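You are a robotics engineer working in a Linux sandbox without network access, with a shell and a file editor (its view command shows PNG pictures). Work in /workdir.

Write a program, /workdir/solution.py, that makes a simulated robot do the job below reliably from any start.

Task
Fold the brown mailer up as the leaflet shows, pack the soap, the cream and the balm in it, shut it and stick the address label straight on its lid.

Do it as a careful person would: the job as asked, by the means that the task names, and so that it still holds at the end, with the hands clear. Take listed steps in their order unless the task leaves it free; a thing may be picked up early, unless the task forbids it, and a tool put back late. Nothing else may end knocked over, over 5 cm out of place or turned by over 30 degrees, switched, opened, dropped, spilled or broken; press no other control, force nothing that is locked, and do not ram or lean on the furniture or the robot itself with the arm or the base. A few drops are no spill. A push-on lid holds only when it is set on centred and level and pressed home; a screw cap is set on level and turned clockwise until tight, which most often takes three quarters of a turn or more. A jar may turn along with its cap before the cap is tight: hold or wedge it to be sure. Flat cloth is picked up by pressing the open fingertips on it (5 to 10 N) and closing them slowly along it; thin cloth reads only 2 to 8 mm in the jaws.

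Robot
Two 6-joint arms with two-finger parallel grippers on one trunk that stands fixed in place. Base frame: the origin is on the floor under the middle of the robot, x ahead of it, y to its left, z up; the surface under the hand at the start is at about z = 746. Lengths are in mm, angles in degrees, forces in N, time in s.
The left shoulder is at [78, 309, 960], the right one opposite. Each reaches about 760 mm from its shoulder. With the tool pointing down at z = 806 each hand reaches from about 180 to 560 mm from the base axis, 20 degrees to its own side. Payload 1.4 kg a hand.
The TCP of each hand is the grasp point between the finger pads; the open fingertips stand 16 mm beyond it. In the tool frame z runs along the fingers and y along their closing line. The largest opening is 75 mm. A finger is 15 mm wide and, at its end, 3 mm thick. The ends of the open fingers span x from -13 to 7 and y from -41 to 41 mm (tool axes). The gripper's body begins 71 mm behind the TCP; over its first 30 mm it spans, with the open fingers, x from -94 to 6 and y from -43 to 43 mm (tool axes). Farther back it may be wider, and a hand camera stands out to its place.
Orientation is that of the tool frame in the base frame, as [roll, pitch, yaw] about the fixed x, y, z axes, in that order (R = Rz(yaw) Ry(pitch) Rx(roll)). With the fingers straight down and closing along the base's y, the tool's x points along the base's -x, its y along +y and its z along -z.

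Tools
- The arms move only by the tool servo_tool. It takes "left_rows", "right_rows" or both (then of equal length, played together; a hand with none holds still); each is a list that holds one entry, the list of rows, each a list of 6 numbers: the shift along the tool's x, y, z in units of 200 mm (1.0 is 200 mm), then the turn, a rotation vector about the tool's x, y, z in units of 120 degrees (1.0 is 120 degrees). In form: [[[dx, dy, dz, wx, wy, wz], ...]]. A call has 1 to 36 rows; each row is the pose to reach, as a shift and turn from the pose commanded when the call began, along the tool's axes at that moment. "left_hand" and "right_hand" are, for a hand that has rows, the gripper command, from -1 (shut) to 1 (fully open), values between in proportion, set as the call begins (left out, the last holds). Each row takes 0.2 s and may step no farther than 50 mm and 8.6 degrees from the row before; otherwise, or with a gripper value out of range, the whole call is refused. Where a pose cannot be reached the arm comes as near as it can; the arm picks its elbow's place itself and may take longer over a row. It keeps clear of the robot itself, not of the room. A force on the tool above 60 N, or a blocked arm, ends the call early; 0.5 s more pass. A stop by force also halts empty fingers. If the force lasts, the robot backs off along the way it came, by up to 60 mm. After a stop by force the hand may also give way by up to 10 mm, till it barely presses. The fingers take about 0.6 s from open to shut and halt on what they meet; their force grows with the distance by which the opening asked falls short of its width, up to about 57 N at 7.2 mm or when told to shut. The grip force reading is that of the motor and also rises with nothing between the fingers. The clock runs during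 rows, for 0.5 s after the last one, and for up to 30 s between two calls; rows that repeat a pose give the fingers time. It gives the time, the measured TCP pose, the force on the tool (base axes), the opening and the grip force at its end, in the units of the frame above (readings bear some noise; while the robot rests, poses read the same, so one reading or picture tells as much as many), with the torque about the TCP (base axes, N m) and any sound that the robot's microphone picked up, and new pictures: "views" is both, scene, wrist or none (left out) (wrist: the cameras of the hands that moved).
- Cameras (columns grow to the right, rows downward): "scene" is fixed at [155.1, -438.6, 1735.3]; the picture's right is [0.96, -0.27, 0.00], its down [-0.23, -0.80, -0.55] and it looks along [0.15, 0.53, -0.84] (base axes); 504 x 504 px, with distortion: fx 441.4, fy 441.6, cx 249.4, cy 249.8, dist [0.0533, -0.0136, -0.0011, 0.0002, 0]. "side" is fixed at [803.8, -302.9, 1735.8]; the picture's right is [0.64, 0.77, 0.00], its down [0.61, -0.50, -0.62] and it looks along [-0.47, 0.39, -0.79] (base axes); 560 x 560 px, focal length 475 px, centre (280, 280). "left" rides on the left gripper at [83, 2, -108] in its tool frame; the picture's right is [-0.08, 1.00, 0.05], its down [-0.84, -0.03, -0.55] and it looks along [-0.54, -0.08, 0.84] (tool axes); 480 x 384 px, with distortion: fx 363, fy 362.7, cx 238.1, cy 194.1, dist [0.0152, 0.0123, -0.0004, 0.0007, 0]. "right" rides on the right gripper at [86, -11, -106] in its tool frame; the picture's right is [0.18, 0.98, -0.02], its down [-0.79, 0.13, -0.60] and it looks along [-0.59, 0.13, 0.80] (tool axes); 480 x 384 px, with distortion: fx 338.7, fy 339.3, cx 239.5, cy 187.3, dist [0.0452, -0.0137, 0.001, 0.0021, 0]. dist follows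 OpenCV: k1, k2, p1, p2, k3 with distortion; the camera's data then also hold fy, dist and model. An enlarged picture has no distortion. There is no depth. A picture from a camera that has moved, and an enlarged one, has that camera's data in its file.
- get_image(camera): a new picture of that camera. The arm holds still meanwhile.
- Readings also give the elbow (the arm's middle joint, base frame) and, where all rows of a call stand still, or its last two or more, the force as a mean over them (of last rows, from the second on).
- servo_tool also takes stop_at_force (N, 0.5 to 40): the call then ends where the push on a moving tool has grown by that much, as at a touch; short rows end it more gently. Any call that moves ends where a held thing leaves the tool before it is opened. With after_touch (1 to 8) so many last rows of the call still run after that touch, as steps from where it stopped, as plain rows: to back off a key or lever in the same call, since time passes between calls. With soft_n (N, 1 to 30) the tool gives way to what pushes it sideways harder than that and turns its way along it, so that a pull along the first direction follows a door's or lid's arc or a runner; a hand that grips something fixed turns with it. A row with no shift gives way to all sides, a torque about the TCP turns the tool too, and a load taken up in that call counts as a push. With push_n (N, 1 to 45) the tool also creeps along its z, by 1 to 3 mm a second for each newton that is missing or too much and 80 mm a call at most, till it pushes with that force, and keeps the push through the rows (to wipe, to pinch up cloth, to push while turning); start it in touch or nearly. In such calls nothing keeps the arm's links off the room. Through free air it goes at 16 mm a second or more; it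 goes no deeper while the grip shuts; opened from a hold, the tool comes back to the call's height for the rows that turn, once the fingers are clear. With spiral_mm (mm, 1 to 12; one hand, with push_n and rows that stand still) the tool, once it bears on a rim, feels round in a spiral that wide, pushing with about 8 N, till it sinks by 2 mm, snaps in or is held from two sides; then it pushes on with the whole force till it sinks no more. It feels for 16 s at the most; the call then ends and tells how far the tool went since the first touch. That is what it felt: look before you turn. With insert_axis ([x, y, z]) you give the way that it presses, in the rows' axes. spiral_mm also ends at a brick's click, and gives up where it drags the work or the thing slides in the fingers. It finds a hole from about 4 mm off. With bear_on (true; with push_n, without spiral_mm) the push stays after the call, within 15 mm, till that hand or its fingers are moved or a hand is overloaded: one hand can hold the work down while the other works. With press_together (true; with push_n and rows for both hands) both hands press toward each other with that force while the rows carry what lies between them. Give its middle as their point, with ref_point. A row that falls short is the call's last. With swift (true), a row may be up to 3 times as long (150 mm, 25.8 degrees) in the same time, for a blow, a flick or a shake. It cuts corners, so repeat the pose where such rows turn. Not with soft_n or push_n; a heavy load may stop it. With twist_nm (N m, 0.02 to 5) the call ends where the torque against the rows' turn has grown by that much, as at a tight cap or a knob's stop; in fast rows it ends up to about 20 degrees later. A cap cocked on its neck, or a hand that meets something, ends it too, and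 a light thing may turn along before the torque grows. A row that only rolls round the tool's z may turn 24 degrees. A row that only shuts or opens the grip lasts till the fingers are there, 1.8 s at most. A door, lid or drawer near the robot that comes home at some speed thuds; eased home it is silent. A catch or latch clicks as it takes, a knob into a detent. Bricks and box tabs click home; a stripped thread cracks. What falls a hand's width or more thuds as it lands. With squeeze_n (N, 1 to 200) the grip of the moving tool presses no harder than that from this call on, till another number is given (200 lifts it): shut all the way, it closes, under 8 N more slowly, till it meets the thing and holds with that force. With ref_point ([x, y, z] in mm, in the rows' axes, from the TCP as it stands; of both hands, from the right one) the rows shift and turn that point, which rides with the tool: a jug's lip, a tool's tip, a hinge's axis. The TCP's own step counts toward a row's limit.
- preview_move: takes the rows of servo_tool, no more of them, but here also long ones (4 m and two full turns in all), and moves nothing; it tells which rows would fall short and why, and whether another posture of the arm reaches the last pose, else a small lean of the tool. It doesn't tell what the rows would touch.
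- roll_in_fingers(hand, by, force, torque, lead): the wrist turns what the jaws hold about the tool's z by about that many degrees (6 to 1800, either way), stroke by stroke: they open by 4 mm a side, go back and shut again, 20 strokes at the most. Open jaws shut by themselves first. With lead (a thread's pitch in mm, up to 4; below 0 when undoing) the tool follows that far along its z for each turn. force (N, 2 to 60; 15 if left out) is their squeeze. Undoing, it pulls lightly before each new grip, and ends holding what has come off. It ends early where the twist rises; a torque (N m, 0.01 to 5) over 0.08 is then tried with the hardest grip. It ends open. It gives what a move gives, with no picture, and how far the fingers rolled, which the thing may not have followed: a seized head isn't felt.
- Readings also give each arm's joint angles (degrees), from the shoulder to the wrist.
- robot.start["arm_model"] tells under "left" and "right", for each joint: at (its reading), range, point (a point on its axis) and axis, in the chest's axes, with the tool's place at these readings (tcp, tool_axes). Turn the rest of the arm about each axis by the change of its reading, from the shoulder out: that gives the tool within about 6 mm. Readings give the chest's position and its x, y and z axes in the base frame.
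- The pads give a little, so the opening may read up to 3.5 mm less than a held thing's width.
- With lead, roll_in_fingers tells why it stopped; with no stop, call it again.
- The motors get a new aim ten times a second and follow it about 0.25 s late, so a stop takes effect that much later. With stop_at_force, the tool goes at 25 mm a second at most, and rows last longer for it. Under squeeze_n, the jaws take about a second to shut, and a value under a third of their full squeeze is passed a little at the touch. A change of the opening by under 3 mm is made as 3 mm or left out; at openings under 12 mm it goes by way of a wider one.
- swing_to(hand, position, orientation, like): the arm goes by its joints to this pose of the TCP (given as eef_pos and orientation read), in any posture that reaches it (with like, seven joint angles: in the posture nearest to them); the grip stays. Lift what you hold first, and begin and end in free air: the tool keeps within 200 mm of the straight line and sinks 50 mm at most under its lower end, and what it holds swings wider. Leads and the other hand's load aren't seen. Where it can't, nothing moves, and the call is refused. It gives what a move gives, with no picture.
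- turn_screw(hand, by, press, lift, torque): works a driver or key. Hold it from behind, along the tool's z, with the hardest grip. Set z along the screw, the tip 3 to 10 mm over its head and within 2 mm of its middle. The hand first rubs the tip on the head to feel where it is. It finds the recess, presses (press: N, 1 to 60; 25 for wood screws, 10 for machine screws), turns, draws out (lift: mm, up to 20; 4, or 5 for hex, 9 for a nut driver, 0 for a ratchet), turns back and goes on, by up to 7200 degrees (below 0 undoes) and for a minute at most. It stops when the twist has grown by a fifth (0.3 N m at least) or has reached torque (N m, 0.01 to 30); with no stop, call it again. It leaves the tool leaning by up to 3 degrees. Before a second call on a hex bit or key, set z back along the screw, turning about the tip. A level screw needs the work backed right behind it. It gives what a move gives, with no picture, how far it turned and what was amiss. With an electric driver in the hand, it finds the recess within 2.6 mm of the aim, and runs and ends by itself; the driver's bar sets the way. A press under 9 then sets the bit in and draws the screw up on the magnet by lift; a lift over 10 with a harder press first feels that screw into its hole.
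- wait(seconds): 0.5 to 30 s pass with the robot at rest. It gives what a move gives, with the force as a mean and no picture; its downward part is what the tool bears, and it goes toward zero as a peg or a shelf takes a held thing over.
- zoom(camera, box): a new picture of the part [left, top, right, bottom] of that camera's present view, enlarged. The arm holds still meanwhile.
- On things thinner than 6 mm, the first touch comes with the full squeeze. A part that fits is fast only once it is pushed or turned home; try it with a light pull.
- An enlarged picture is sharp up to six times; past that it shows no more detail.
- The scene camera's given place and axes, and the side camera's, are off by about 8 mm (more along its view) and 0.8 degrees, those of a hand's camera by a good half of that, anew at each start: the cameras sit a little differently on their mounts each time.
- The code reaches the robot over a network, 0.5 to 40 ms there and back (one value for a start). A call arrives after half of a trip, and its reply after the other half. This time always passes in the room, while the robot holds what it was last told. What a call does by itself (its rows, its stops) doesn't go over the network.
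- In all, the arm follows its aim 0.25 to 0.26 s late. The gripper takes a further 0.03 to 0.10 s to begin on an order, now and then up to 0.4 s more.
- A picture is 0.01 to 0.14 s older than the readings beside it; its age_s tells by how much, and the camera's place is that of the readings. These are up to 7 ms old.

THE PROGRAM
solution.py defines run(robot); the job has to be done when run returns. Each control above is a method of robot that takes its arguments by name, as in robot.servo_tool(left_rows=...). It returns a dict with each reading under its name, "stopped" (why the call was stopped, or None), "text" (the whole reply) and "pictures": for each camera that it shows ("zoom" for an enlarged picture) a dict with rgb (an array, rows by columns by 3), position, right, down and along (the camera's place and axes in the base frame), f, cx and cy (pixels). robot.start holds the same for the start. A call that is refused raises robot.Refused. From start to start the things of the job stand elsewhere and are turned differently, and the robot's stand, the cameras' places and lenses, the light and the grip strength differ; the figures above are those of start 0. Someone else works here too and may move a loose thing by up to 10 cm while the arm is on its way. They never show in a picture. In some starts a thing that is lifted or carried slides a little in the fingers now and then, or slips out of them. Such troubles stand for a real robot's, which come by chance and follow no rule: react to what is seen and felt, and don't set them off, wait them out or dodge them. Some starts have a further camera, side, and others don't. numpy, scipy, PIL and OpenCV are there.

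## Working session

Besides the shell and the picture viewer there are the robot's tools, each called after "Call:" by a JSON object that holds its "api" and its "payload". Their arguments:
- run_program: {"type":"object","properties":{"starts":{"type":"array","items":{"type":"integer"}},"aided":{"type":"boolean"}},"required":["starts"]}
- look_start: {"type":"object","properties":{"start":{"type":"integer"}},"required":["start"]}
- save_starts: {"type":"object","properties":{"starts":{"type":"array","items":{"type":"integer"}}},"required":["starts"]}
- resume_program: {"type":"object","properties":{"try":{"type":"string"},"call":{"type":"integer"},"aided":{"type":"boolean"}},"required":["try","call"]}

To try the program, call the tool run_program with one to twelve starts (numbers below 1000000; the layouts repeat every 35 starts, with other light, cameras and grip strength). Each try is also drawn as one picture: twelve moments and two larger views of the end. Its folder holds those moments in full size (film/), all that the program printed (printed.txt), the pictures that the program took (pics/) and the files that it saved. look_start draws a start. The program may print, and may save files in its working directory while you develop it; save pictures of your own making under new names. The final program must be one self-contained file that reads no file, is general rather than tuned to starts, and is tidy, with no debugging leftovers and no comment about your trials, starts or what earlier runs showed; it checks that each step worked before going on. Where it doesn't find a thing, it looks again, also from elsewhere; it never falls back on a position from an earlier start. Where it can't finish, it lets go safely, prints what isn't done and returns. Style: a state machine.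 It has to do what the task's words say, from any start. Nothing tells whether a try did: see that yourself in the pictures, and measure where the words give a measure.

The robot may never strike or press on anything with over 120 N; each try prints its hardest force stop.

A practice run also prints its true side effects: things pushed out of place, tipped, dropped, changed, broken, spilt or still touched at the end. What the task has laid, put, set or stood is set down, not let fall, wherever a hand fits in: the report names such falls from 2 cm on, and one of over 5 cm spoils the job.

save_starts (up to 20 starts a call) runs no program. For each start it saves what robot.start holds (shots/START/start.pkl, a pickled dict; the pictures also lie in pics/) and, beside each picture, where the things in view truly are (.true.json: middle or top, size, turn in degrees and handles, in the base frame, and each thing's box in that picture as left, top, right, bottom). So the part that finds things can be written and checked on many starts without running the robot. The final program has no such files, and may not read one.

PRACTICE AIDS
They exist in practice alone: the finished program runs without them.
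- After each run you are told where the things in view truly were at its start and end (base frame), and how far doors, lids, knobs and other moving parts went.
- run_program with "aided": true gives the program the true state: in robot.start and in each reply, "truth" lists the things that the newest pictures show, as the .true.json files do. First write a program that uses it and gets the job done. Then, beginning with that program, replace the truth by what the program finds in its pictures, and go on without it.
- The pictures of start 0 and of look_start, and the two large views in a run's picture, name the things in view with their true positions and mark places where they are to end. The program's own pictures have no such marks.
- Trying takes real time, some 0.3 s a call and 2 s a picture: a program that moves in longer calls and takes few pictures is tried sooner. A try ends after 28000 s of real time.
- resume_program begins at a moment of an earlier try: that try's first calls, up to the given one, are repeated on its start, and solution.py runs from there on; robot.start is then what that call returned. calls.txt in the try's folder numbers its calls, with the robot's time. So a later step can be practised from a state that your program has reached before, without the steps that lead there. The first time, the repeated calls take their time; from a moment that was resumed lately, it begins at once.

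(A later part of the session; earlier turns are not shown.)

```bash
cd /workdir && cat > src/b_fit.py <<'E'
from b_card import *  # DEV


# ---------------------------------------------------------------- measuring the folded mailer

NAMES = list(PANELS)


def mark_out():
    """Points along the cut edges and on both sides of each crease: place, outward normal, panel and crease."""
    rows = []
    for i, (name, p) in enumerate(PANELS.items()):
        rows += [(*place, *normal, i, -1) for place, normal in zip(p.places, p.normals)]
        away = np.cross(EZ, p.axis)
        ends = (p.outline @ p.axis[:2])[np.abs((p.outline - p.point[:2]) @ away[:2]) < 0.5]
        for s in np.arange(ends.min() + 3, ends.max() - 2, 6.0) if i else ():
            place = p.point + s * p.axis
            rows += [(*place, *-away, i, i), (*place, *away, NAMES.index(p.parent or "bottom"), i)]
    rows = np.array(rows)
    return np.dstack([np.c_[rows[:, :3], np.ones(len(rows))], np.c_[rows[:, 3:6], np.zeros(len(rows))]]), *rows[:, 6:].T.astype(int)


def panel_map():
    """The number of the panel at each square millimetre round the flat blank."""
    numbers = np.full((601, 601), -1, np.int32)
    for i, p in enumerate(PANELS.values()):
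        cv2.fillPoly(numbers, [np.round((p.outline + 300) * 8).astype(np.int32)], i, shift=3)
    return numbers


MARKS, MARK_PANEL, MARK_CREASE = mark_out()
PANEL_MAP = panel_map()


def panel_poses(folds):
    return np.array(list(folded(dict(zip(NAMES, folds))).values()))


def unhidden(poses, points, owners, eye):
    """Which points (shape, point, 3) no other panel hides, for each set of panel poses."""
    seen = np.ones(points.shape[:2], bool)
    for i, t in enumerate(np.swapaxes(poses, 0, 1)):
        a, b = ((p - t[:, None, :3, 3]) @ t[:, :3, :3] - MID * EZ for p in (points, eye))
        shape, point = np.nonzero((a[..., 2] * b[..., 2] < 0) & (np.abs(a[..., 2]) > 0.8) & (owners != i) & seen)
        a, b = a[shape, point], b[shape, 0]
        x, y = np.clip(a[:, :2] + (b - a)[:, :2] * a[:, 2:] / (a - b)[:, 2:] + 300.5, 0, 600).astype(int).T
        seen[shape, point] = PANEL_MAP[y, x] != i
    return seen


class Sighting:
    """A picture of the mailer, with its edges sorted by direction."""

    def __init__(self, view, doubt):
        self.view, self.doubt = view, doubt
        x, y = np.meshgrid(np.arange(-5, 6), np.arange(-5, 6))
        slopes, combs = [], []
        for c, s in (polar(1, 15 * k) for k in range(12)):
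            a, b = c * x + s * y, c * y - s * x
            kernel = a * np.exp(-a * a / 2 - b * b / 12)
            slopes.append([cv2.filter2D(view.layers[..., k], -1, kernel / kernel[a > 0].sum()) for k in (0, 1)])
            combs.append(((np.abs(a) < 2.3) & (np.abs(b) < 0.55)).astype(np.uint8))
        light, red = np.swapaxes(slopes, 0, 1)

        def crests(stack, low, high):
            least = np.maximum(0.8 * stack.max(0), low)
            for slope, comb in zip(stack, combs * 2):
                crest = np.minimum((slope - low) / (high - low), 1) * (slope >= np.maximum(cv2.dilate(slope, comb), least))
                yield 1.15 * cv2.GaussianBlur(cv2.dilate(crest, np.ones((3, 3))), (0, 0), 1.0)

        self.rises = np.array(list(crests(np.concatenate([light, -light]), 0.05, 0.18)))
        self.steps = np.array(list(crests(np.hypot(light, 1.3 * red), 0.025, 0.08)))

    def pixels(self, px):
        x, y = (np.clip(px[..., k] + 0.5, 0, self.view.free.shape[1 - k] - 1).astype(int) for k in (0, 1))
        return y, x

    def trace(self, place, shapes, poses):
        """How each mark would show for each set of folds.

        Gives its point, its pixel, the direction across it, half the width of the dark strip
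        that a cut edge shows (else 0) and a weight, which is 0 where it is hidden.
        """
        view, eye = self.view, inv(place) @ self.view.pose
        points, normals = np.moveaxis(poses[:, MARK_PANEL, :3] @ MARKS, -1, 0)
        faces, sight = poses[:, MARK_PANEL, :3, 2], eye[:3, 3] - points
        side, cut = np.sign((faces * sight).sum(-1)), MARK_CREASE < 0
        bend = (shapes + shapes[:, :1] * (np.arange(len(NAMES)) == 1))[:, MARK_CREASE] * ~cut
        px = view.project(points, eye)
        along = view.project(points + np.cross(faces, normals), eye) - px
        across = unit(along[..., ::-1] * vec(1, -1) + 1e-9)
        half = np.abs(((view.project(points + MID * faces, eye) - px) * across).sum(-1))
        half = np.maximum(half, 1.2) * (cut & ((normals * sight).sum(-1) > 0) & (half > 0.3))
        inset = np.tan(np.radians(np.clip(side * bend, 0, 110) / 2))
        points = points + MID * ((side * (half == 0))[..., None] * faces - inset[..., None] * normals)
        px = view.project(points, eye)
        weight = np.linalg.norm(along, axis=-1) * np.linalg.norm(sight, axis=-1) / view.f[0]
        weight = np.minimum(weight, 1) * np.where(cut, 1 + (half > 0), np.clip((np.abs(bend) - 15) / 30, 0, 1))
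        weight *= (sample(view.free, px) > 0.99) & unhidden(poses, points, MARK_PANEL, eye[:3, 3])
        return points, px, across, half, weight

    def evidence(self, px, across, half):
        """How clearly (0 to 1) the picture shows such edges."""
        k = np.round(np.arctan2(across[..., 1], across[..., 0]) * 12 / np.pi).astype(int)
        step = half[..., None] * across
        a, b = self.rises[(k % 24, *self.pixels(px + step))], self.rises[((k + 12) % 24, *self.pixels(px - step))]
        return np.where(half > 0, 0.6 * np.minimum(a, b) + 0.4 * np.maximum(a, b), self.steps[(k % 12, *self.pixels(px))])

    def rate_places(self, place, folds, moves):
        """Agreement with the picture for each move (x, y, turn) of the whole mailer."""
        traced = self.trace(place, folds[None], panel_poses(folds)[None])
        points, _, across, half, weight = (part[traced[-1] > 0][::2] for part in traced)
        eye = inv(place) @ self.view.pose
        scores = np.zeros(len(moves))
        for turn in np.unique(moves[:, 2]):
            here = moves[:, 2] == turn
            px = self.view.project(points @ rot(EZ, turn).T + (moves[here] * (1, 1, 0))[:, None], eye)
            scores[here] = 2 * (self.evidence(px, across @ rot(EZ, turn)[:2, :2], half) - CHANCE) @ weight
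        return scores

    def rate_shapes(self, place, shapes, poses):
        """Agreement with the picture for each set of folds. An edge in the picture counts only once."""
        points, px, across, half, weight = self.trace(place, shapes, poses)
        gain = self.evidence(px, across, half) - CHANCE
        moving = np.ptp(points, axis=0).max(-1) > 4
        ways = np.round(np.arctan2(across[..., 1], across[..., 0]) * 12 / np.pi).astype(int) % 12
        still = ~moving & (weight > 0).all(0)
        taken = np.zeros(self.steps.shape, np.uint8)
        ends = px[0, :, None] + 3 * across[0, :, None, ::-1] * np.array([(1, -1), (-1, 1)])
        for k, layer in enumerate(taken):
            cv2.polylines(layer, list(np.round(ends[still & ((ways[0] - k + 1) % 12 < 3)]).astype(np.int32)), False, 1, 3)
        gain[moving & (gain > 0) & (taken[(ways, *self.pixels(px))] > 0)] *= 0.2
        return (gain * weight).sum(1)


CHANCE = 0.4


class Estimate:
    """The mailer's place and folds as several pictures show them. doubts: how far off (degrees) each fold may be."""

    def __init__(self, place, angles, doubts, sightings):
        self.base, self.sightings = place, sightings
        self.expected, self.doubts = (np.array([d[n] for n in NAMES], float) for d in (angles, doubts))
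        self.x = np.r_[np.zeros(3), self.expected, np.zeros(6 * len(sightings))]
        self.margins = {}

    def split(self, x):
        """The folds, and the mailer's place as each camera has it."""
        place = self.base @ placed(*x[:3])
        return x[3:3 + len(NAMES)], [nudge(place, d) for d in x[3 + len(NAMES):].reshape(-1, 6)]

    @property
    def place(self):
        return self.base @ placed(*self.x[:3])

    @property
    def angles(self):
        return dict(zip(NAMES, map(float, self.split(self.x)[0])))

    def seek_place(self, reach, step, turn, turn_step):
        shifts, turns = np.arange(-reach, reach + 0.1, step), np.arange(-turn, turn + 0.1, turn_step)
        moves = np.stack(np.meshgrid(shifts, shifts, turns), -1)
        scores = [s.rate_places(self.place, self.split(self.x)[0], moves.reshape(-1, 3)).reshape(moves.shape[:3])
                  for s in self.sightings]
        total = sum(s + ndimage.maximum_filter(s, 3) for s in scores) / 2 - 30 * ((moves / (reach, reach, turn)) ** 2).sum(-1)
        self.base = self.place @ placed(*moves.reshape(-1, 3)[total.argmax()])
        self.x[:3] = 0

    def seek_fold(self, i):
        folds, places = self.split(self.x)
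        reach = min(3 * self.doubts[i], 130)
        tries = self.expected[i] + np.arange(-reach, reach + 0.1, 2.0)
        shapes = np.tile(folds, (len(tries), 1))
        shapes[:, i] = tries
        poses = np.array([panel_poses(s) for s in shapes])
        lowest = (poses[:, MARK_PANEL, 2] * MARKS[..., 0]).sum(-1)[:, MARK_PANEL == i].min(1)
        fits = (lowest > -5) & (tries > -60) & (tries < 135)
        if not fits.any():
            return
        tries, shapes, poses = tries[fits], shapes[fits], poses[fits]
        score = sum(s.rate_shapes(p, shapes, poses) for s, p in zip(self.sightings, places))
        score -= 3 * np.log1p(((tries - self.expected[i]) / min(self.doubts[i], 10)) ** 2)
        best = self.x[3 + i] = tries[score.argmax()]
        self.margins[NAMES[i]] = score.max() - score[np.abs(tries - best) > 9].max(initial=score.min())
        self.curves = {**getattr(self, "curves", {}), NAMES[i]: (tries, score)}  # TRACE

    def polish(self, spreads):
        offsets = np.arange(-8, 8.1, 0.5)

        def measure(x, spread):
            folds, places = self.split(x)
            poses = panel_poses(folds)
            matches, weights = [], []
            for sighting, place in zip(self.sightings, places):
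                traced = sighting.trace(place, folds[None], poses[None])
                points, px, across, half, weight = (part[traced[-1] > 0] for part in traced)
                owners = MARK_PANEL[traced[-1][0] > 0]
                shown = sighting.evidence(px[:, None] + offsets[:, None] * across[:, None], across[:, None], half[:, None])
                offset, height = peaks(offsets, ndimage.gaussian_filter1d(shown, 1.5, axis=1), spread)
                local = ((points - poses[owners, :3, 3])[:, None] @ poses[owners, :3, :3])[:, 0]
                matches.append((sighting.view, owners, local, across, px + offset[:, None] * across))
                weights.append(0.3 * weight * height ** 2 * (np.abs(offset) < 2 * spread))

            def residual(y):
                folds, places = self.split(y)
                t = panel_poses(folds)
                return np.concatenate([
                    ((view.project((t[owners, :3, :3] @ local[..., None])[..., 0] + t[owners, :3, 3], inv(place) @ view.pose)
                      - found) * across).sum(1) for (view, owners, local, across, found), place in zip(matches, places)])

            return residual, np.concatenate(weights)

        sigma = np.r_[30, 30, 10, self.doubts + 0.01, np.ravel([s.doubt * vec(1, 1, 1, 0.4, 0.4, 0.3) for s in self.sightings])]
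        mean = np.r_[self.x[:3], self.expected, np.zeros(6 * len(self.sightings))]
        self.x = refine(self.x, sigma, measure, spreads, mean)[0]

    def agreement(self):
        """Per picture, the share of the edges expected in it that it shows, and their weight."""
        folds, places = self.split(self.x)
        traces = [s.trace(p, folds[None], panel_poses(folds)[None]) for s, p in zip(self.sightings, places)]
        return np.array([((s.evidence(*t[1:4]) * t[4]).sum() / (t[4].sum() + 1), t[4].sum()) for s, t in zip(self.sightings, traces)])

    def fit(self):
        self.seek_place(16, 2, 6, 1)
        self.polish((3, 2))
        for i in np.flatnonzero(self.doubts > 2):
            self.seek_fold(i)
        self.polish((3, 2, 1.5))
        return self
E
python3 - <<'E'
import sys; sys.path.insert(0,'tools')
from ed import *
sub('b_card','''def refine(x, sigma, measure, spreads):
    """Robust Gauss-Newton fit. measure(x, spread) gives a residual function and weights."""
    x0, x = np.array(x, float), np.array(x, float)''','''def refine(x, sigma, measure, spreads, mean=0.0):
    """Robust Gauss-Newton fit. measure(x, spread) gives a residual function and weights."""
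    x = np.array(x, float)''')
sub('b_card','prior * (x - x0))','prior * (x - mean))')
sub('c_rig','from b_card import','from b_fit import')
E
grep -n "refine(" src/*.py | cut -c1-120; grep -n "glob" tools/build.py tools/mock.py | cut -c1-160; grep -n "def unit" -A3 src/a_kin.py; grep -n "def polar" -A3 src/a_kin.py
cat > tools/vis.py <<'E'
"""offline check of the vision look: vis.py RUN [indices] [-d]"""
import sys; sys.path.insert(0,'/workdir/tools')
from looks import *
short=lambda n:n.replace('left ','L').replace('right ','R').replace(' ear','E')
def mask_arms(job,view,cam):
    for h,arm in job.arms.items():
        if h==cam: continue
        c,r,_=body_spheres(arm,arm.pose,arm.opening)
        z=apply(inv(view.pose),c)[:,2]
        for p,rr,d in zip(view.project(c,view.pose),r,z):
            if d>rr+10: cv2.circle(view.free,(int(p[0]),int(p[1])),int((rr+3)*view.f[0]/d),0,-1)
def sightings(k,cams=None):
    out={}
    for c,v in views_of(k).items():
        if c in HANDS and c!=k['hand'] or cams and c not in HANDS and c not in cams: continue
        mask_arms(k['job'],v,c); out[c]=Sighting(v,2.0 if c in HANDS else 1.0)
    return out
def overlay(est,name='/workdir/view/a.png',size=520,plain=False):
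    folds,places=est.split(est.x); ims=[]
    for s,p in zip(est.sightings,places):
        pts,px,ac,half,w=(a[0] for a in s.trace(p,folds[None],panel_poses(folds)[None])); e=s.evidence(px,ac,half)
        H,W=s.view.free.shape; lo=np.clip(px.min(0)-8,0,(W-40,H-40)).astype(int); hi=np.clip(px.max(0)+8,lo+30,(W,H)).astype(int)
        im=(s.view.rgb*(0.6+0.4*s.view.free[...,None])).astype(np.uint8)[lo[1]:hi[1],lo[0]:hi[0]]; k=size/max(im.shape[:2]); im=cv2.resize(im,None,fx=k,fy=k,interpolation=cv2.INTER_CUBIC)
        for q,ee,ww,hh in zip(px,e,w,half):
            if ww>0.05 and not plain: cv2.circle(im,tuple(int(v) for v in ((q-lo+0.5)*k-0.5)*4),4,((0,255,0) if hh else (0,160,255)) if ee>0.45 else (255,0,0),-1,cv2.LINE_AA,2)
        ims.append(im)
    if name: sheet(ims,len(ims),name)
    return ims
def doubts_of(k):
    a=k['prior']; d=dict.fromkeys(NAMES,5.0)
    for n in k['panels']:
        d[n]=40
    if a['bottom']==0: d['bottom']=0
    for s in HANDS:
        if a[s+' inner']>60:
            for n in ('outer','top','inner','front ear','back ear'): d[s+' '+n]=1.5
    return d
def report(k,est,t=0):
    e=gap(k['place'],est.place)[[0,1,5]]; A=est.angles
    bad=' '.join('%s %d/%d'%(short(n),A[n],a) for n,a in k['seen'].items() if abs(A[n]-a)>3.5)
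    ch=' '.join('%s %d>%d'%(short(n),k['prior'][n],A[n]) for n in NAMES if n not in k['seen'] and abs(A[n]-k['prior'][n])>5)
    return '%s %s %s | %s | %s | %s %.1fs'%(' '.join(k['extra'][3]) if k['extra'] else k['n'],e,' '.join('%d:%d'%(100*a,b) for a,b in est.agreement()),bad,ch,' '.join('%d'%est.margins.get(n,-1) for n in k['panels']),t)
if __name__=='__main__':
    K=looks(sys.argv[1]); idx=[int(a) for a in sys.argv[2:] if a.isdigit()] or range(len(K)); ims=[]
    for i in idx:
        k=K[i]; t=time.process_time()
        est=Estimate(k['guess'],k['prior'],doubts_of(k),list(sightings(k,['scene'] if '-s' in sys.argv else None).values())).fit()
        print(i,report(k,est,time.process_time()-t))
        if '-d' in sys.argv: ims+=overlay(est,None)
    if ims: sheet(ims,len(est.sightings),'/workdir/view/a.png')
E
python3 tools/vis.py 072_start105 6 -d
```

```text
src/b_card.py:285:def refine(x, sigma, measure, spreads, mean=0.0):
src/b_card.py:310:    x, info, r, weight = refine(np.zeros(6), sigma, measure, spreads)
src/b_fit.py:216:        self.x = refine(self.x, sigma, measure, spreads, mean)[0]
src/g_sight.py:107:        x, _, misfit, weight = refine(np.zeros(4), (20, 20, 15, 2), measure, (10, 7, 5, 3, 2, 1.5))
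tools/build.py:2:import sys,glob,base64,zlib
tools/build.py:3:parts=[open(f).read() for f in sorted(glob.glob('/workdir/src/[a-z]_*.py'))]
tools/mock.py:38:import glob,json
tools/mock.py:39:T={t['name']:t for f in glob.glob(f'/workdir/shots/{N}/pics/*.true.json') for t in json.load(open(f))['things']}
23:def unit(v):
24-    return v / np.linalg.norm(v, axis=-1, keepdims=True)
25-
26-
69:def polar(length, angle):
70-    return length * vec(math.cos(math.radians(angle)), math.sin(math.radians(angle)))
71-
72-Traceback (most recent call last):
  File "/workdir/tools/vis.py", line 47, in <module>
    est=Estimate(k['guess'],k['prior'],doubts_of(k),list(sightings(k,['scene'] if '-s' in sys.argv else None).values())).fit()
  File "/tmp/all.py", line 701, in fit
    self.seek_place(16, 2, 6, 1)
    ~~~~~~~~~~~~~~~^^^^^^^^^^^^^
  File "/tmp/all.py", line 640, in seek_place
    scores = [s.rate_places(self.place, self.split(self.x)[0], moves.reshape(-1, 3)).reshape(moves.shape[:3])
              ~~~~~~~~~~~~~^^^^^^^^^^^^^^^^^^^^^^^^^^^^^^^^^^^^^^^^^^^^^^^^^^^^^^^^^
  File "/tmp/all.py", line 587, in rate_places
    traced = self.trace(place, folds[None], panel_poses(folds)[None])
  File "/tmp/all.py", line 575, in trace
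    weight *= (sample(view.free, px) > 0.99) & unhidden(poses, points, MARK_PANEL, eye[:3, 3])
                                               ~~~~~~~~^^^^^^^^^^^^^^^^^^^^^^^^^^^^^^^^^^^^^^^
  File "/tmp/all.py", line 521, in unhidden
    a, b = a[shape, point], b[shape, 0]
                            ~^^^^^^^^^^
IndexError: index 1 is out of bounds for axis 0 with size 1
```

```bash
cd /workdir && python3 - <<'E'
import sys; sys.path.insert(0,'tools')
from ed import *
sub('b_fit','poses[:, MARK_PANEL, :3, 2], eye','poses[..., :3, 2][:, MARK_PANEL], eye')
E
python3 tools/vis.py 072_start105 6 -d
```

```text
6 ear left back [ 0.2 -1.1 -0.3] 88:487 92:419 80:373 |  |  | 225 86 130 2.6s
```

View /workdir/view/a.png

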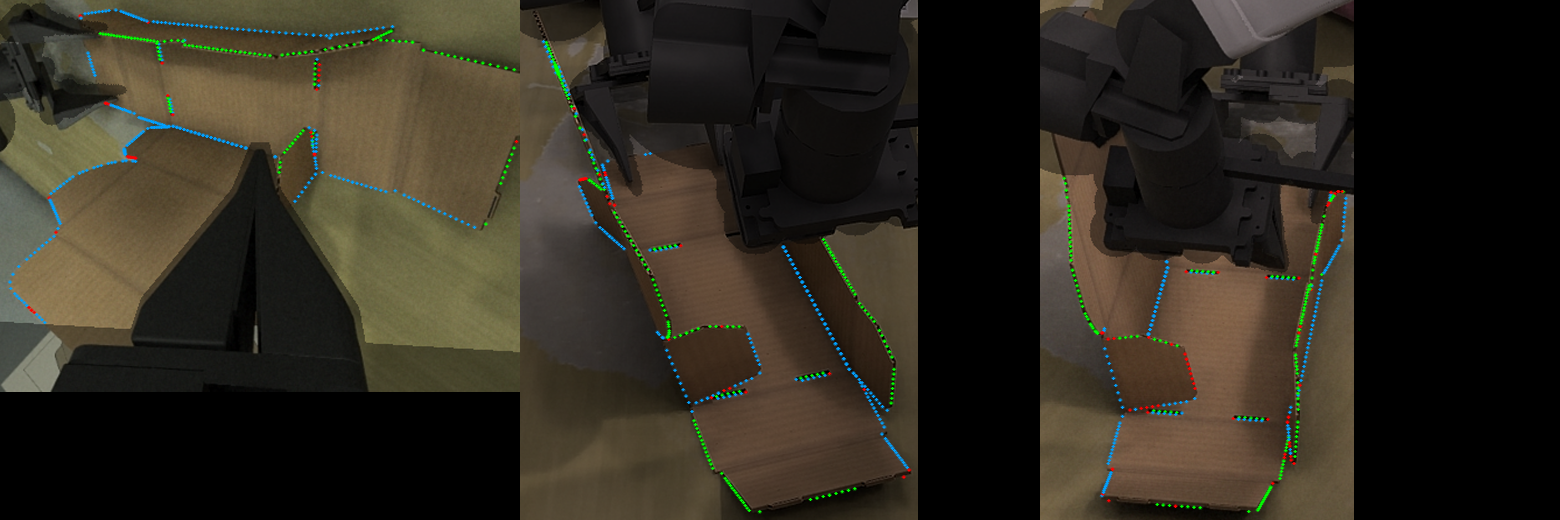

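```bash
cd /workdir && export OMP_NUM_THREADS=1 OPENBLAS_NUM_THREADS=1; (python3 tools/vis.py 072_start105 > /tmp/a1 2>&1 &  (python3 tools/vis.py 072_start117; python3 tools/vis.py 072_start133) > /tmp/a2 2>&1; wait); cat /tmp/a1 /tmp/a2
```

```text
0 align [-0.  -0.9  0. ] 100:400 98:460 97:513 |  |  | 53 288 1.9s
1 align [ 0.6 -0.7 -0.6] 97:327 96:303 103:389 |  |  | 76 103 1.8s
2 tip [-0.  -0.4 -0.5] 89:393 85:408 80:322 | Linner 7/4 Ltop 9/16 |  | 225 48 2.1s
3 prop [ 0.6 -1.4 -0. ] 77:403 76:297 75:294 |  | Rinner 0>-6 | 140 4 1.9s
4 back [ 0.3 -1.5 -0.1] 91:520 90:413 87:420 |  |  | 209 83 55 2.2s
5 front [ 0.1 -1.4 -0.3] 84:564 89:469 83:465 |  |  | 238 73 83 2.3s
6 ear left back [ 0.2 -1.1 -0.3] 88:487 92:419 80:373 |  |  | 225 86 130 2.2s
7 ear left front [-0.2 -0.8 -0.3] 86:507 88:419 74:411 |  | front 88>81 | 234 48 143 2.2s
8 flap left [ 0.1 -0.2 -0.9] 91:470 86:399 77:316 |  |  | 286 65 2.0s
9 flap left [ 0.1 -0.1 -0.2] 79:484 85:391 74:316 |  |  | 188 45 2.2s
10 roll left [-0.1 -1.   0.2] 77:533 79:359 75:354 |  |  | 141 52 2.2s
11 roll left [ 0.3 -0.4 -0.4] 73:475 86:224 88:306 | Linner 90/100 Ltop 90/80 |  | 30 19 37 2.0s
12 ear right back [ 0.4 -0.1  0.3] 76:447 86:253 91:302 |  |  | 189 43 72 1.9s
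13 ear right front [0.3 0.2 0.2] 75:461 85:252 91:303 |  | RfrontE 93>98 | 189 11 102 1.9s
14 flap right [0.2 0.3 0.2] 78:455 85:252 91:309 |  |  | 192 57 1.7s
15 flap right [0.6 0.2 0.3] 67:542 86:267 91:291 |  | RfrontE 93>98 | 182 34 1.8s
16 roll right [0.6 0.3 0.3] 67:541 86:268 90:292 |  | RfrontE 93>98 | 174 36 1.9s
17 turn [-0.8 -0.8 -0.2] 74:479 88:379 80:438 |  |  | 203 1.3s
18 pack cream [-1.  -1.  -0.2] 75:486 88:378 79:438 |  |  | 346 1.3s
19 pack balm [-0.8 -0.5 -0.9] 76:493 87:379 81:440 |  |  | 346 1.3s
20 pack soap [-0.8 -0.5 -0.9] 76:489 87:378 80:440 |  |  | 331 1.3s
21 face [-0.1 -0.2 -0.5] 75:538 72:468 77:427 |  |  | 108 66 1.6s
22 wing left [ 0.6 -0.1 -0.5] 74:484 79:356 83:392 |  |  | 138 73 1.7s
23 wing left [0.1 0.6 0.4] 80:479 73:328 82:381 |  |  | 163 55 33 1.9s
24 wing right [ 0.2  0.1 -0.2] 71:490 83:242 85:246 |  |  | 116 18 1.6s
25 wing right [-0.3  0.1 -0.5] 74:502 83:290 83:262 |  |  | 122 46 1.6s
26 wing right [ 0.7  0.1 -0.6] 69:495 85:286 85:251 |  |  | 231 17 78 1.8s
27 tuck [ 0.2  0.8 -0.1] 75:493 81:265 84:250 |  |  | 205 119 1.6s
0 align [-0.1 -0.2 -0. ] 97:295 98:340 101:568 |  |  | 69 299 1.9s
1 align [ 0.8 -0.2  0.3] 96:391 95:332 98:478 |  |  | 73 315 1.8s
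2 align [ 1.3 -0.3  0.1] 96:387 93:338 99:471 |  |  | 68 305 1.7s
3 tip [0.5 0.2 0. ] 88:319 81:357 84:387 | Linner 0/4 Ltop 0/13 |  | 245 65 1.9s
4 prop [ 1.  -0.3  0.7] 82:435 84:620 82:388 |  |  | 212 32 1.9s
5 back [ 0.6 -0.8  0.1] 88:425 87:348 88:377 |  |  | 188 50 42 2.1s
6 front [ 0.9 -0.9  0. ] 81:569 87:308 88:445 |  | LbackE -14>-19 | 180 71 79 2.2s
7 ear left back [ 1.  -0.7 -0. ] 84:485 90:405 88:344 |  |  | 191 53 112 2.3s
8 ear left front [ 0.8 -0.9  0. ] 87:515 83:376 87:416 |  | front 88>82 | 190 40 139 2.3s
9 flap left [-0.  -0.2  0.7] 89:488 88:314 83:458 |  |  | 281 64 2.0s
10 flap left [ 0.4 -1.2  0.9] 86:528 90:235 77:424 | Linner 0/6 |  | 289 61 2.2s
11 roll left [ 0.4 -1.2  0.9] 83:549 86:224 79:385 |  |  | 167 67 2.2s
12 roll left [ 0.3 -0.7  0.2] 70:462 85:199 66:426 | Ltop 75/80 | Louter 70>80 Linner 55>60 LbackE 90>84 | 150 4 2.2s
0 align [ 0.2  0.4 -0. ] 93:359 97:542 94:562 |  |  | 49 249 1.8s
1 align [-21.2  18.3  12.5] 12:391 11:427 16:630 | back 7/0 | lid 0>17 | 1 7 2.0s
2 align [-25.   13.8  13.9] 14:391 12:411 15:595 | Linner -6/0 front -3/0 back 8/0 RfrontE -6/0 | lid 0>16 | 3 19 1.9s
3 align [-25.5  13.5  13.5] 13:367 13:418 12:595 | LbackE 3/0 RfrontE -7/0 |  | 1 2 1.8s
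4 align [-27.1  14.7  15.4] 25:454 16:462 10:592 |  | Router 0>-6 RfrontE 0>-7 Rwing 0>-5 | 2 5 1.9s
5 align [-33.2   6.8  16. ] 18:344 10:417 12:646 | Linner 23/0 | tuck 0>-5 | 0 9 2.0s
6 align [ 0.6  0.  -0.1] 90:360 98:411 97:633 |  |  | 50 243 1.7s
7 tip [-0.1  0.   0.5] 82:380 75:426 96:451 |  | Ltop 0>9 | 258 39 1.9s
8 prop [0.6 0.5 0.2] 90:428 70:376 95:359 | Ltop 3/9 Linner 15/11 |  | 192 50 1.8s
9 back [0.2 0.5 0.1] 93:465 84:431 88:529 |  | LbackE -14>-27 | 227 53 57 2.1s
10 front [0.5 0.7 0.1] 91:472 79:456 91:506 |  | LbackE -14>-27 | 184 52 60 2.2s
11 ear left back [ 0.8 -0.1  0.2] 87:478 77:487 89:540 |  |  | 350 72 127 2.3s
12 ear left front [ 0.6 -0.4  0.1] 87:502 71:473 89:567 |  | front 88>82 | 327 54 146 2.3s
13 flap left [-0.2  0.4  0.6] 89:442 70:411 81:510 |  |  | 317 78 2.0s
14 flap left [0.6 0.7 0.2] 70:473 65:324 67:535 |  | Louter 36>23 Linner 3>18 | 257 10 2.1s
15 roll left [0.6 0.2 0.7] 62:538 70:263 72:556 |  | Louter 36>29 Linner 3>-47 | 100 0 2.0s
```

```bash
cd /workdir && export OMP_NUM_THREADS=1 OPENBLAS_NUM_THREADS=1; python3 tools/vis.py 072_start133 14 15 -d
```

```text
14 flap left [0.6 0.7 0.2] 70:473 65:324 67:535 |  | Louter 36>23 Linner 3>18 | 257 10 2.1s
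15 roll left [0.6 0.2 0.7] 62:538 70:263 72:556 |  | Louter 36>29 Linner 3>-47 | 100 0 2.1s
```

View /workdir/view/a.png

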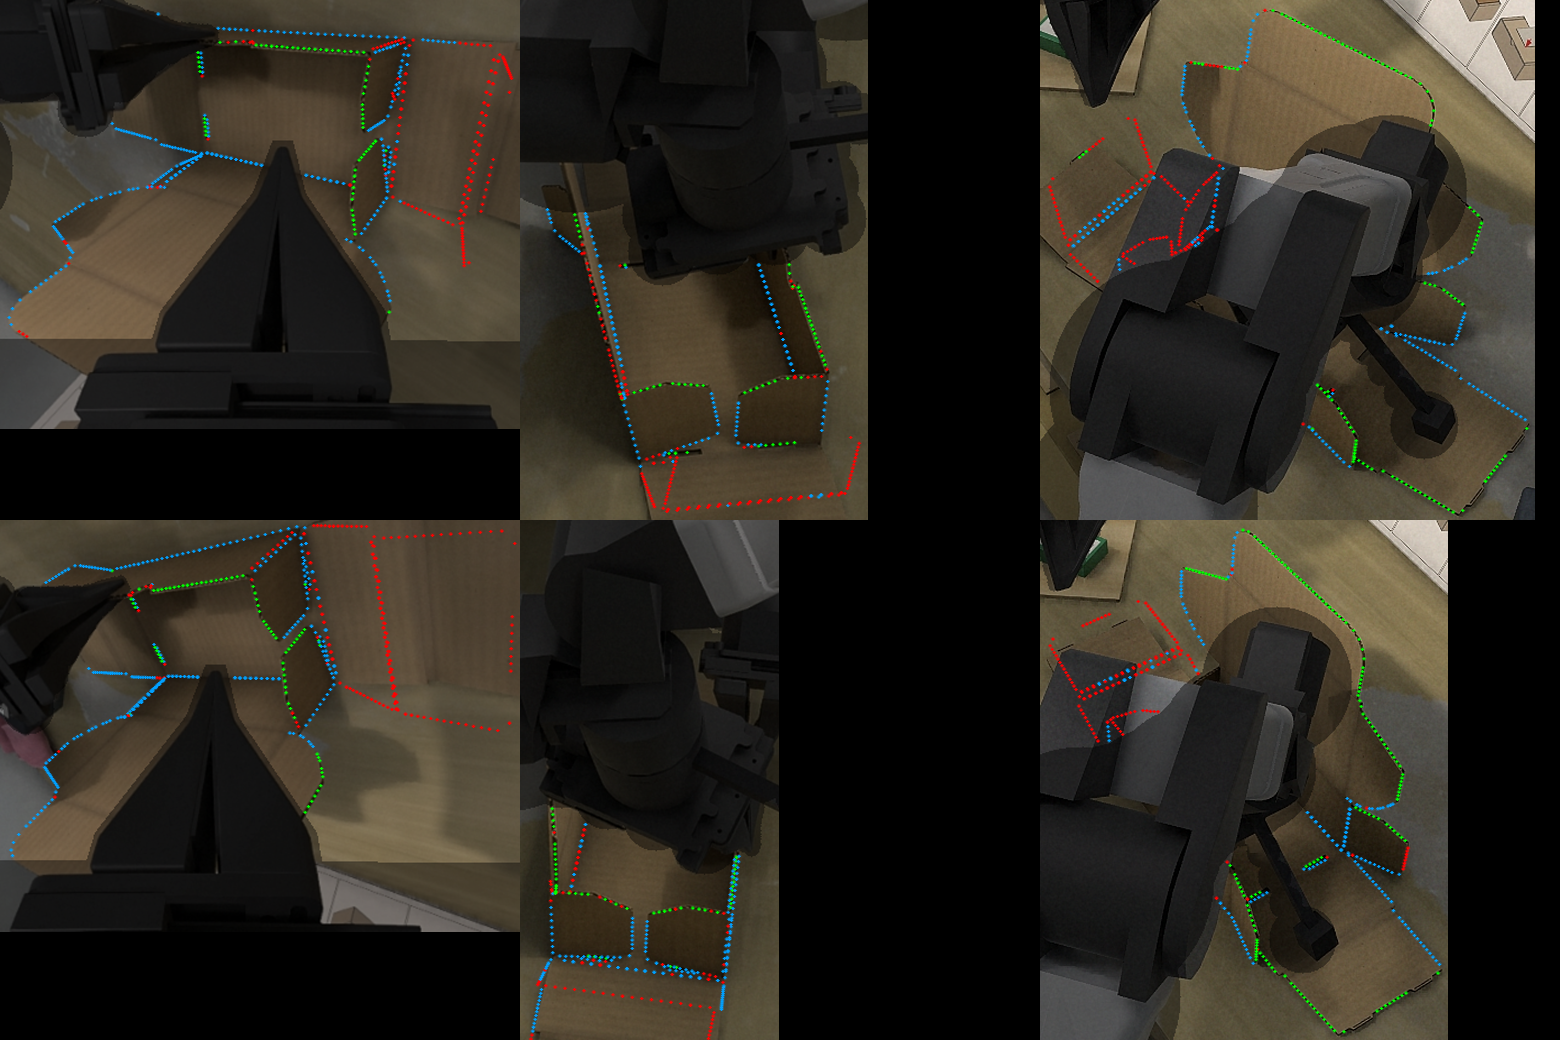

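```bash
cd /workdir && export OMP_NUM_THREADS=1 OPENBLAS_NUM_THREADS=1; python3 - <<'E'
import sys; sys.path.insert(0,'tools')
from ed import *
sub('b_fit','''    def seek_fold(self, i):
        folds, places = self.split(self.x)
        reach = min(3 * self.doubts[i], 130)
        tries = self.expected[i] + np.arange(-reach, reach + 0.1, 2.0)
''','''    def seek_fold(self, i):
        folds, places = self.split(self.x)
        tries = self.expected[i] + np.arange(-160, 161, 2.0)
        tries = tries[(np.abs(tries - self.expected[i]) <= 3 * self.doubts[i]) & (tries > -60) & (tries < 135)]
''')
sub('b_fit','''        fits = (lowest > -5) & (tries > -60) & (tries < 135)
        if not fits.any():
            return
        tries, shapes, poses = tries[fits], shapes[fits], poses[fits]
''','''        tries, shapes, poses = (part[lowest >= min(-5, lowest.max())] for part in (tries, shapes, poses))
''')
s=open('src/b_fit.py').read()
s=s[:s.index('    def agreement(self)')]+'''    def agreement(self):
        """Per picture and panel, the weight of the edges that show where they should, and that of all that should."""
        folds, places = self.split(self.x)
        sums = []
        for sighting, place in zip(self.sightings, places):
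            _, px, across, half, weight = sighting.trace(place, folds[None], panel_poses(folds)[None])
            sums.append([np.bincount(MARK_PANEL, w[0]) for w in (weight * sighting.evidence(px, across, half), weight)])
        return np.swapaxes(sums, 0, 1)

    def share(self):
        shown, due = self.agreement()
        return shown.sum() / (due.sum() + 1)

    def fit(self):
        """Fit the place, then each fold. Where a panel does not show as it should, its folds are sought afresh."""
        self.seek_place(16, 2, 6, 1)
        self.polish((3, 2))
        unsure = np.flatnonzero(self.doubts > 2)
        for _ in range(3):
            for i in unsure:
                self.seek_fold(i)
            self.polish((3, 2, 1.5))
            shown, due = self.agreement().sum(1)
            amiss = {NAMES[i] for i in np.flatnonzero(shown < 0.55 * due - 2)}
            for name in NAMES[::-1]:
                amiss |= {PANELS[name].parent} if name in amiss else set()
            unsure = [i for i, name in enumerate(NAMES) if name in amiss and self.doubts[i] > 2]
            if not unsure:
                break
            self.doubts[unsure] = 45
        return self
'''
open('src/b_fit.py','w').write(s)
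s=open('tools/vis.py').read()
s=s.replace("int((rr+3)*view.f[0]/d)","int((rr+3+20*(rr>35))*view.f[0]/d)").replace("for a,b in est.agreement())","for a,b in [(a/(b+1),b) for a,b in est.agreement().sum(2).T])")
s=s.replace("""        d[n]=40
""","""        d[n]=40
        if 'inner' in n: d[n]=5; d[n.replace('inner','top')]=d[n.replace('inner','outer')]=40
""")
open('tools/vis.py','w').write(s)
E
cat > tools/vis2.py <<'E'
"""stress test of the vision look with wrong priors: vis2.py RUN [-s] [-w]"""
import sys; sys.path.insert(0,'/workdir/tools')
from vis import *
K=looks(sys.argv[1]); rng=np.random.default_rng(1); cams=['scene'] if '-s' in sys.argv else ['none'] if '-w' in sys.argv else None
cache='/tmp/ref_%s.pkl'%sys.argv[1]
if not os.path.exists(cache):
    R=[]
    for k in K:
        e=Estimate(k['place'],{**k['prior'],**k['seen']},doubts_of(k),list(sightings(k).values())).fit(); R.append((e.place,e.angles))
    pickle.dump(R,open(cache,'wb'))
R=pickle.load(open(cache,'rb'))
def merged(a):
    a=dict(a)
    for s in HANDS: a[s+' top']+=a.pop(s+' inner')
    return a
idx=[int(a) for a in sys.argv[2:] if a.isdigit()] or range(len(K)); n=bad=0; T=[]; ims=[]
for i in idx:
    k=K[i]; S=list(sightings(k,cams).values()); P,A=R[i]; rng=np.random.default_rng(i)
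    for mode in ('prev','next','noise'):
        j=i+{'prev':-1,'next':1,'noise':0}[mode]
        if not 0<=j<len(K): continue
        d=doubts_of(K[max(i,j)]); a=dict(R[j][1])
        if mode!='noise':
            diff=[x for x in NAMES if abs(a[x]-A[x])>10]
            if not diff: continue
            for x in diff: d[x]=max(d[x],5)
        else: a={x:a[x]+rng.normal()*min(d[x],12)*0.7 for x in NAMES}
        t=time.process_time(); e=Estimate(P@placed(*rng.normal(size=3)*(4,4,1.5)),a,d,S).fit(); T.append(time.process_time()-t)
        g=gap(P,e.place)[[0,1,5]]; m,r=merged(e.angles),merged(A); off=[x for x in m if abs(m[x]-r[x])>6]; n+=1
        if off or np.abs(g).max()>1.6:
            bad+=1; print(i,mode,' '.join(k['extra'][3]),g,'%.2f'%e.share(),' '.join('%s %d>%d/%d(%d)'%(short(x),merged(a)[x],m[x],r[x],e.margins.get(x,-1)) for x in off))
            if '-d' in sys.argv: ims+=overlay(e,None)
print(n,'cases',bad,'bad; time',np.mean(T),np.max(T))
if ims: sheet(ims,len(S),'/workdir/view/a.png')
E
(python3 tools/vis2.py 072_start105 > /tmp/a1 2>&1 &  (python3 tools/vis2.py 072_start117; python3 tools/vis2.py 072_start133) > /tmp/a2 2>&1; wait); cat /tmp/a1 /tmp/a2
```

```text
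2 next tip [ 0.3  0.1 -0.1] 0.60 back 52>112/-1(0) lid 0>42/-1(3) RbackE 1>11/0(1)
3 prev prop [  4.  -12.3  -0.5] 0.33 bottom 20>128/0(23) front 0>43/26(5) back -1>6/52(6) lid -1>-6/0(2) Louter 2>12/0(38) Ltop 17>-28/17(2) LbackE 0>-11/0(2) Lwing 0>0/6(2) Router 3>10/-7(12) Rwing 0>-5/0(1)
3 next prop [-0. -0. -0.] 0.79 Router 0>0/-7(9)
3 noise prop [0.2 0.3 0.1] 0.78 Rtop 7>7/0(2) Rwing 2>-15/0(2)
6 noise ear left back [-0.1  0.1 -0. ] 0.87 Rtop 5>10/0(2)
9 noise flap left [ 0.1  0.2 -0. ] 0.79 Ltop 43>41/34(54)
10 next roll left [ 0.  -0.4  0.1] 0.80 LfrontE 89>90/97(-1)
10 noise roll left [ 0.1 -0.1  0. ] 0.80 Ltop 37>33/40(52)
11 prev roll left [-0.1  0.  -0. ] 0.78 Ltop 40>16/179(2) LfrontE 97>96/89(-1)
16 next roll right [ 0. -0. -0.] 0.72 Router 89>92/39(7) Rtop 179>187/33(1) RfrontE 90>90/98(-1)
17 prev turn [-0.   0.1  0. ] 0.76 RfrontE 98>98/90(-1)
25 noise wing right [ 0.3 -0.3  0.1] 0.67 back 98>103/90(41) lid 16>20/0(16) Lwing 94>102/90(1) Rwing 48>6/51(3)
26 noise wing right [-0. -0.  0.] 0.76 Rwing 82>-7/89(1)
64 cases 13 bad; time 2.447622543828126 9.661213737000011
3 next tip [-0.3 -4.7  1.3] 0.23 bottom 0>115/21(11) front 26>68/0(1) back 50>50/0(6) RbackE 0>19/0(0) Rwing 0>-15/0(2)
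7 prev ear left back [-0.   0.1 -0. ] 0.88 LbackE -19>-3/95(8)
10 noise flap left [-0.  -0.1  0. ] 0.84 Rtop 2>-4/1(11)
12 prev roll left [-0.   0.1 -0. ] 0.75 Ltop 34>87/128(0) LfrontE 95>98/90(11)
12 noise roll left [-0.   0.1  0. ] 0.78 Ltop 136>149/128(8) LbackE 81>73/88(3)
31 cases 5 bad; time 3.267944392935484 10.052887840000004
7 next tip [-5.7  0.2  0.5] 0.33 bottom 0>114/20(13) front 25>71/0(2) back 53>58/0(14) lid 0>6/0(2) LbackE 0>-11/0(9) Lwing 0>-6/0(1) Router 0>-3/3(13) Rtop 2>13/0(5)
30 cases 1 bad; time 2.4570784393 9.964958892000006
```

```bash
cd /workdir && export OMP_NUM_THREADS=1 OPENBLAS_NUM_THREADS=1; python3 tools/vis2.py 072_start105 25 26 -d
```

```text
25 noise wing right [ 0.3 -0.3  0.1] 0.67 back 98>103/90(41) lid 16>20/0(16) Lwing 94>102/90(1) Rwing 48>6/51(3)
26 noise wing right [-0. -0.  0.] 0.76 Rwing 82>-7/89(1)
6 cases 2 bad; time 2.007019671166667 4.5404575430000005
```

View /workdir/view/a.png

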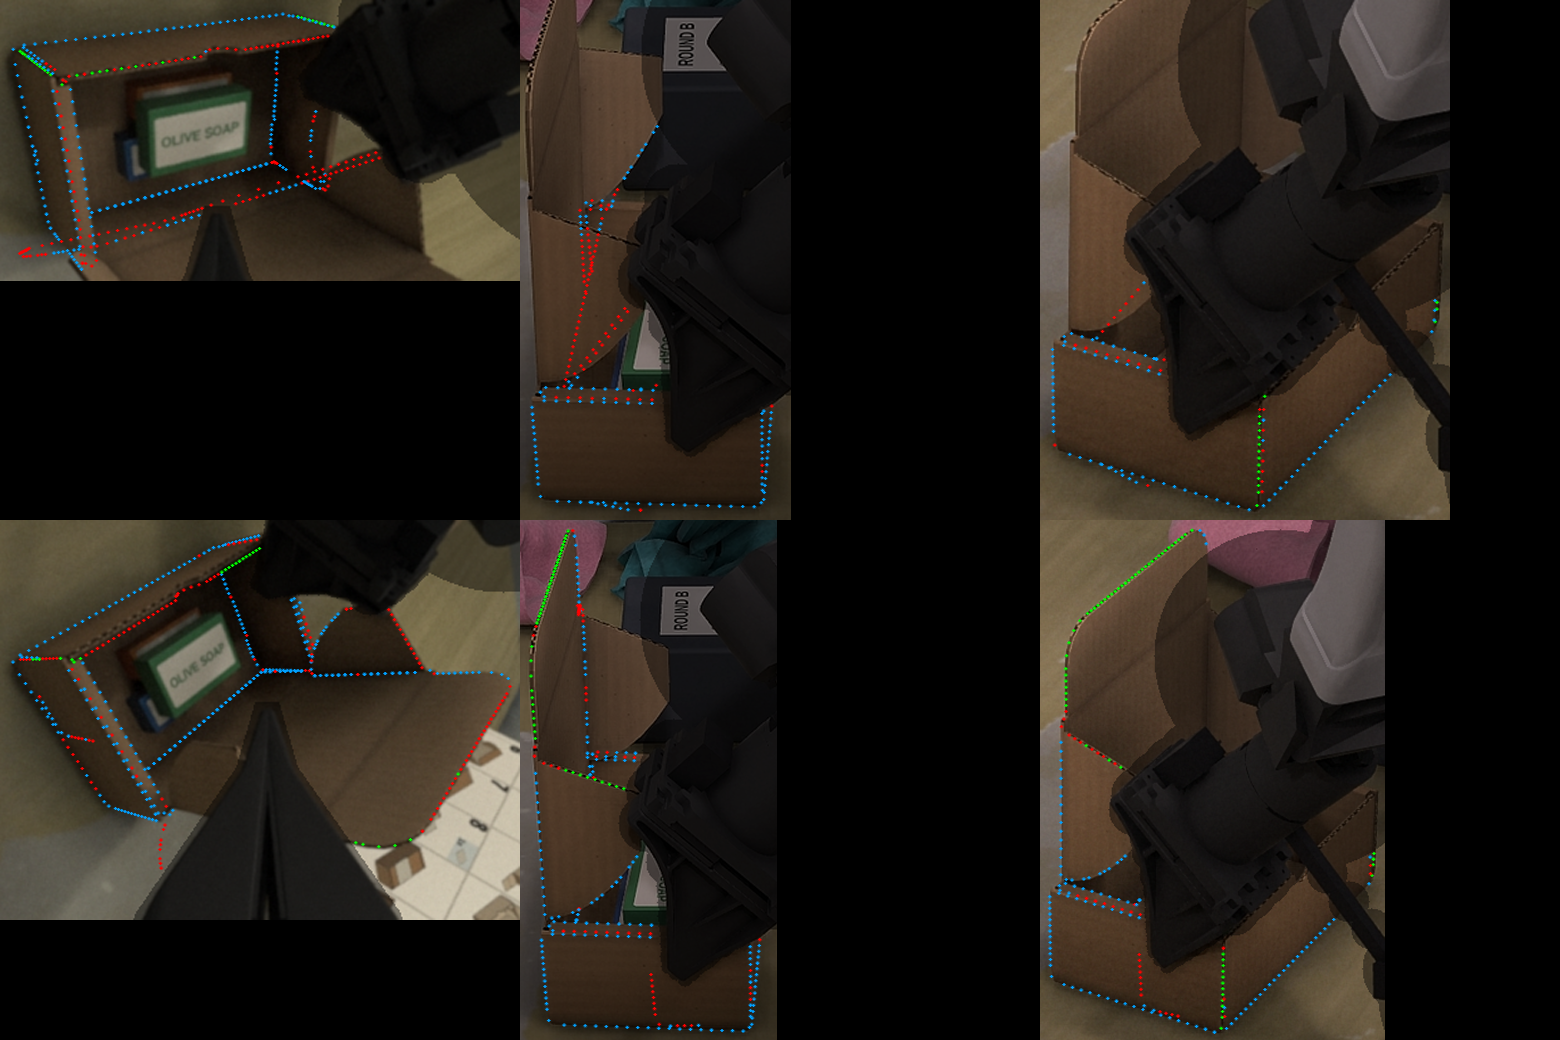

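```bash
cd /workdir && export OMP_NUM_THREADS=1 OPENBLAS_NUM_THREADS=1; python3 - <<'E'
import sys; sys.path.insert(0,'tools')
from vis import *
K=looks('072_start105')
for i in (17,21,24,26):
    k=K[i]; e=Estimate(k['place'],{**k['prior'],**k['seen']},doubts_of(k),list(sightings(k).values())).fit()
    print(i,e.x[20:].reshape(-1,6).round(1).tolist(),' '.join('%s %.0f/%s'%(short(n),a,'%.0f'%k['seen'][n] if n in k['seen'] else '') for n,a in e.angles.items()))
print([ (t['tilt'],t['size']) for t in k['es'][-1]['reply']['truth'] if t['name']=='brown mailer'])
t,s=e.curves['right wing']; print(np.c_[t,s-s.max()][::2].round().astype(int).T)
ims=overlay(e,None,760); sheet([np.hstack([np.pad(i,((0,760-i.shape[0]),(0,0),(0,0))) for i in ims])],1,'view/a.png')
E
```

```text
17 [[0.6, 0.9, -0.1, 0.2, 0.3, 0.4], [-0.1, -0.2, -0.2, -0.0, -0.1, -0.0], [-0.0, -0.0, -0.1, -0.0, -0.0, -0.1]] bottom 0/0 front 89/89 back 89/89 lid 1/0 tuck -1/-0 Louter 90/90 Ltop 79/79 Linner 100/100 LfrontE 90/90 LbackE 90/90 Lwing 7/7 Router 90/ Rtop 90/ Rinner 90/ RfrontE 90/ RbackE 90/ Rwing 0/
21 [[-0.8, 1.3, 0.5, 0.4, 0.1, 0.1], [-0.2, -0.3, -0.1, -0.1, -0.4, -0.0], [0.4, -0.1, 0.3, 0.0, -0.3, 0.0]] bottom 0/0 front 89/89 back 90/89 lid -1/0 tuck -0/ Louter 90/ Ltop 79/ Linner 100/ LfrontE 90/ LbackE 89/ Lwing 7/ Router 90/90 Rtop 88/88 Rinner 94/93 RfrontE 89/90 RbackE 90/90 Rwing -0/0
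24 [[0.6, 0.2, 0.8, -0.3, 0.3, -0.3], [-0.3, 0.1, -0.1, -0.0, -0.2, -0.1], [0.2, -0.2, 0.3, -0.0, -0.1, 0.2]] bottom 0/0 front 89/89 back 90/90 lid 1/0 tuck -0/ Louter 90/90 Ltop 78/79 Linner 100/101 LfrontE 90/90 LbackE 89/90 Lwing 91/91 Router 90/ Rtop 87/ Rinner 93/ RfrontE 89/ RbackE 89/ Rwing 0/0
26 [[2.1, 0.2, 1.0, -0.4, 0.1, -0.4], [-0.5, 0.2, 0.0, -0.1, -0.3, -0.1], [0.0, -0.2, 0.2, -0.0, -0.1, 0.1]] bottom 0/0 front 93/90 back 89/90 lid 1/0 tuck -0/ Louter 90/90 Ltop 79/79 Linner 101/101 LfrontE 90/90 LbackE 89/90 Lwing 91/91 Router 89/ Rtop 87/ Rinner 93/ RfrontE 90/ RbackE 89/ Rwing 89/94
[(0, [196.0, 113.0, 3.0])]
[[-26 -22 -18 -14 -10  -6  -2   2   6  10  14  18  22  26  30  34  38  42  46  50  54  58  62  66  70  74  78  82  86  90  94  98 102 106 110 114 118 122 126 130 134]
 [-44 -45 -46 -46 -46 -40 -43 -45 -47 -46 -52 -50 -52 -51 -53 -51 -48 -45 -43 -40 -35 -37 -34 -31 -29 -26 -22 -12  -3   0  -3 -10 -22 -25 -29 -31 -33 -36 -38 -39 -43]]
```

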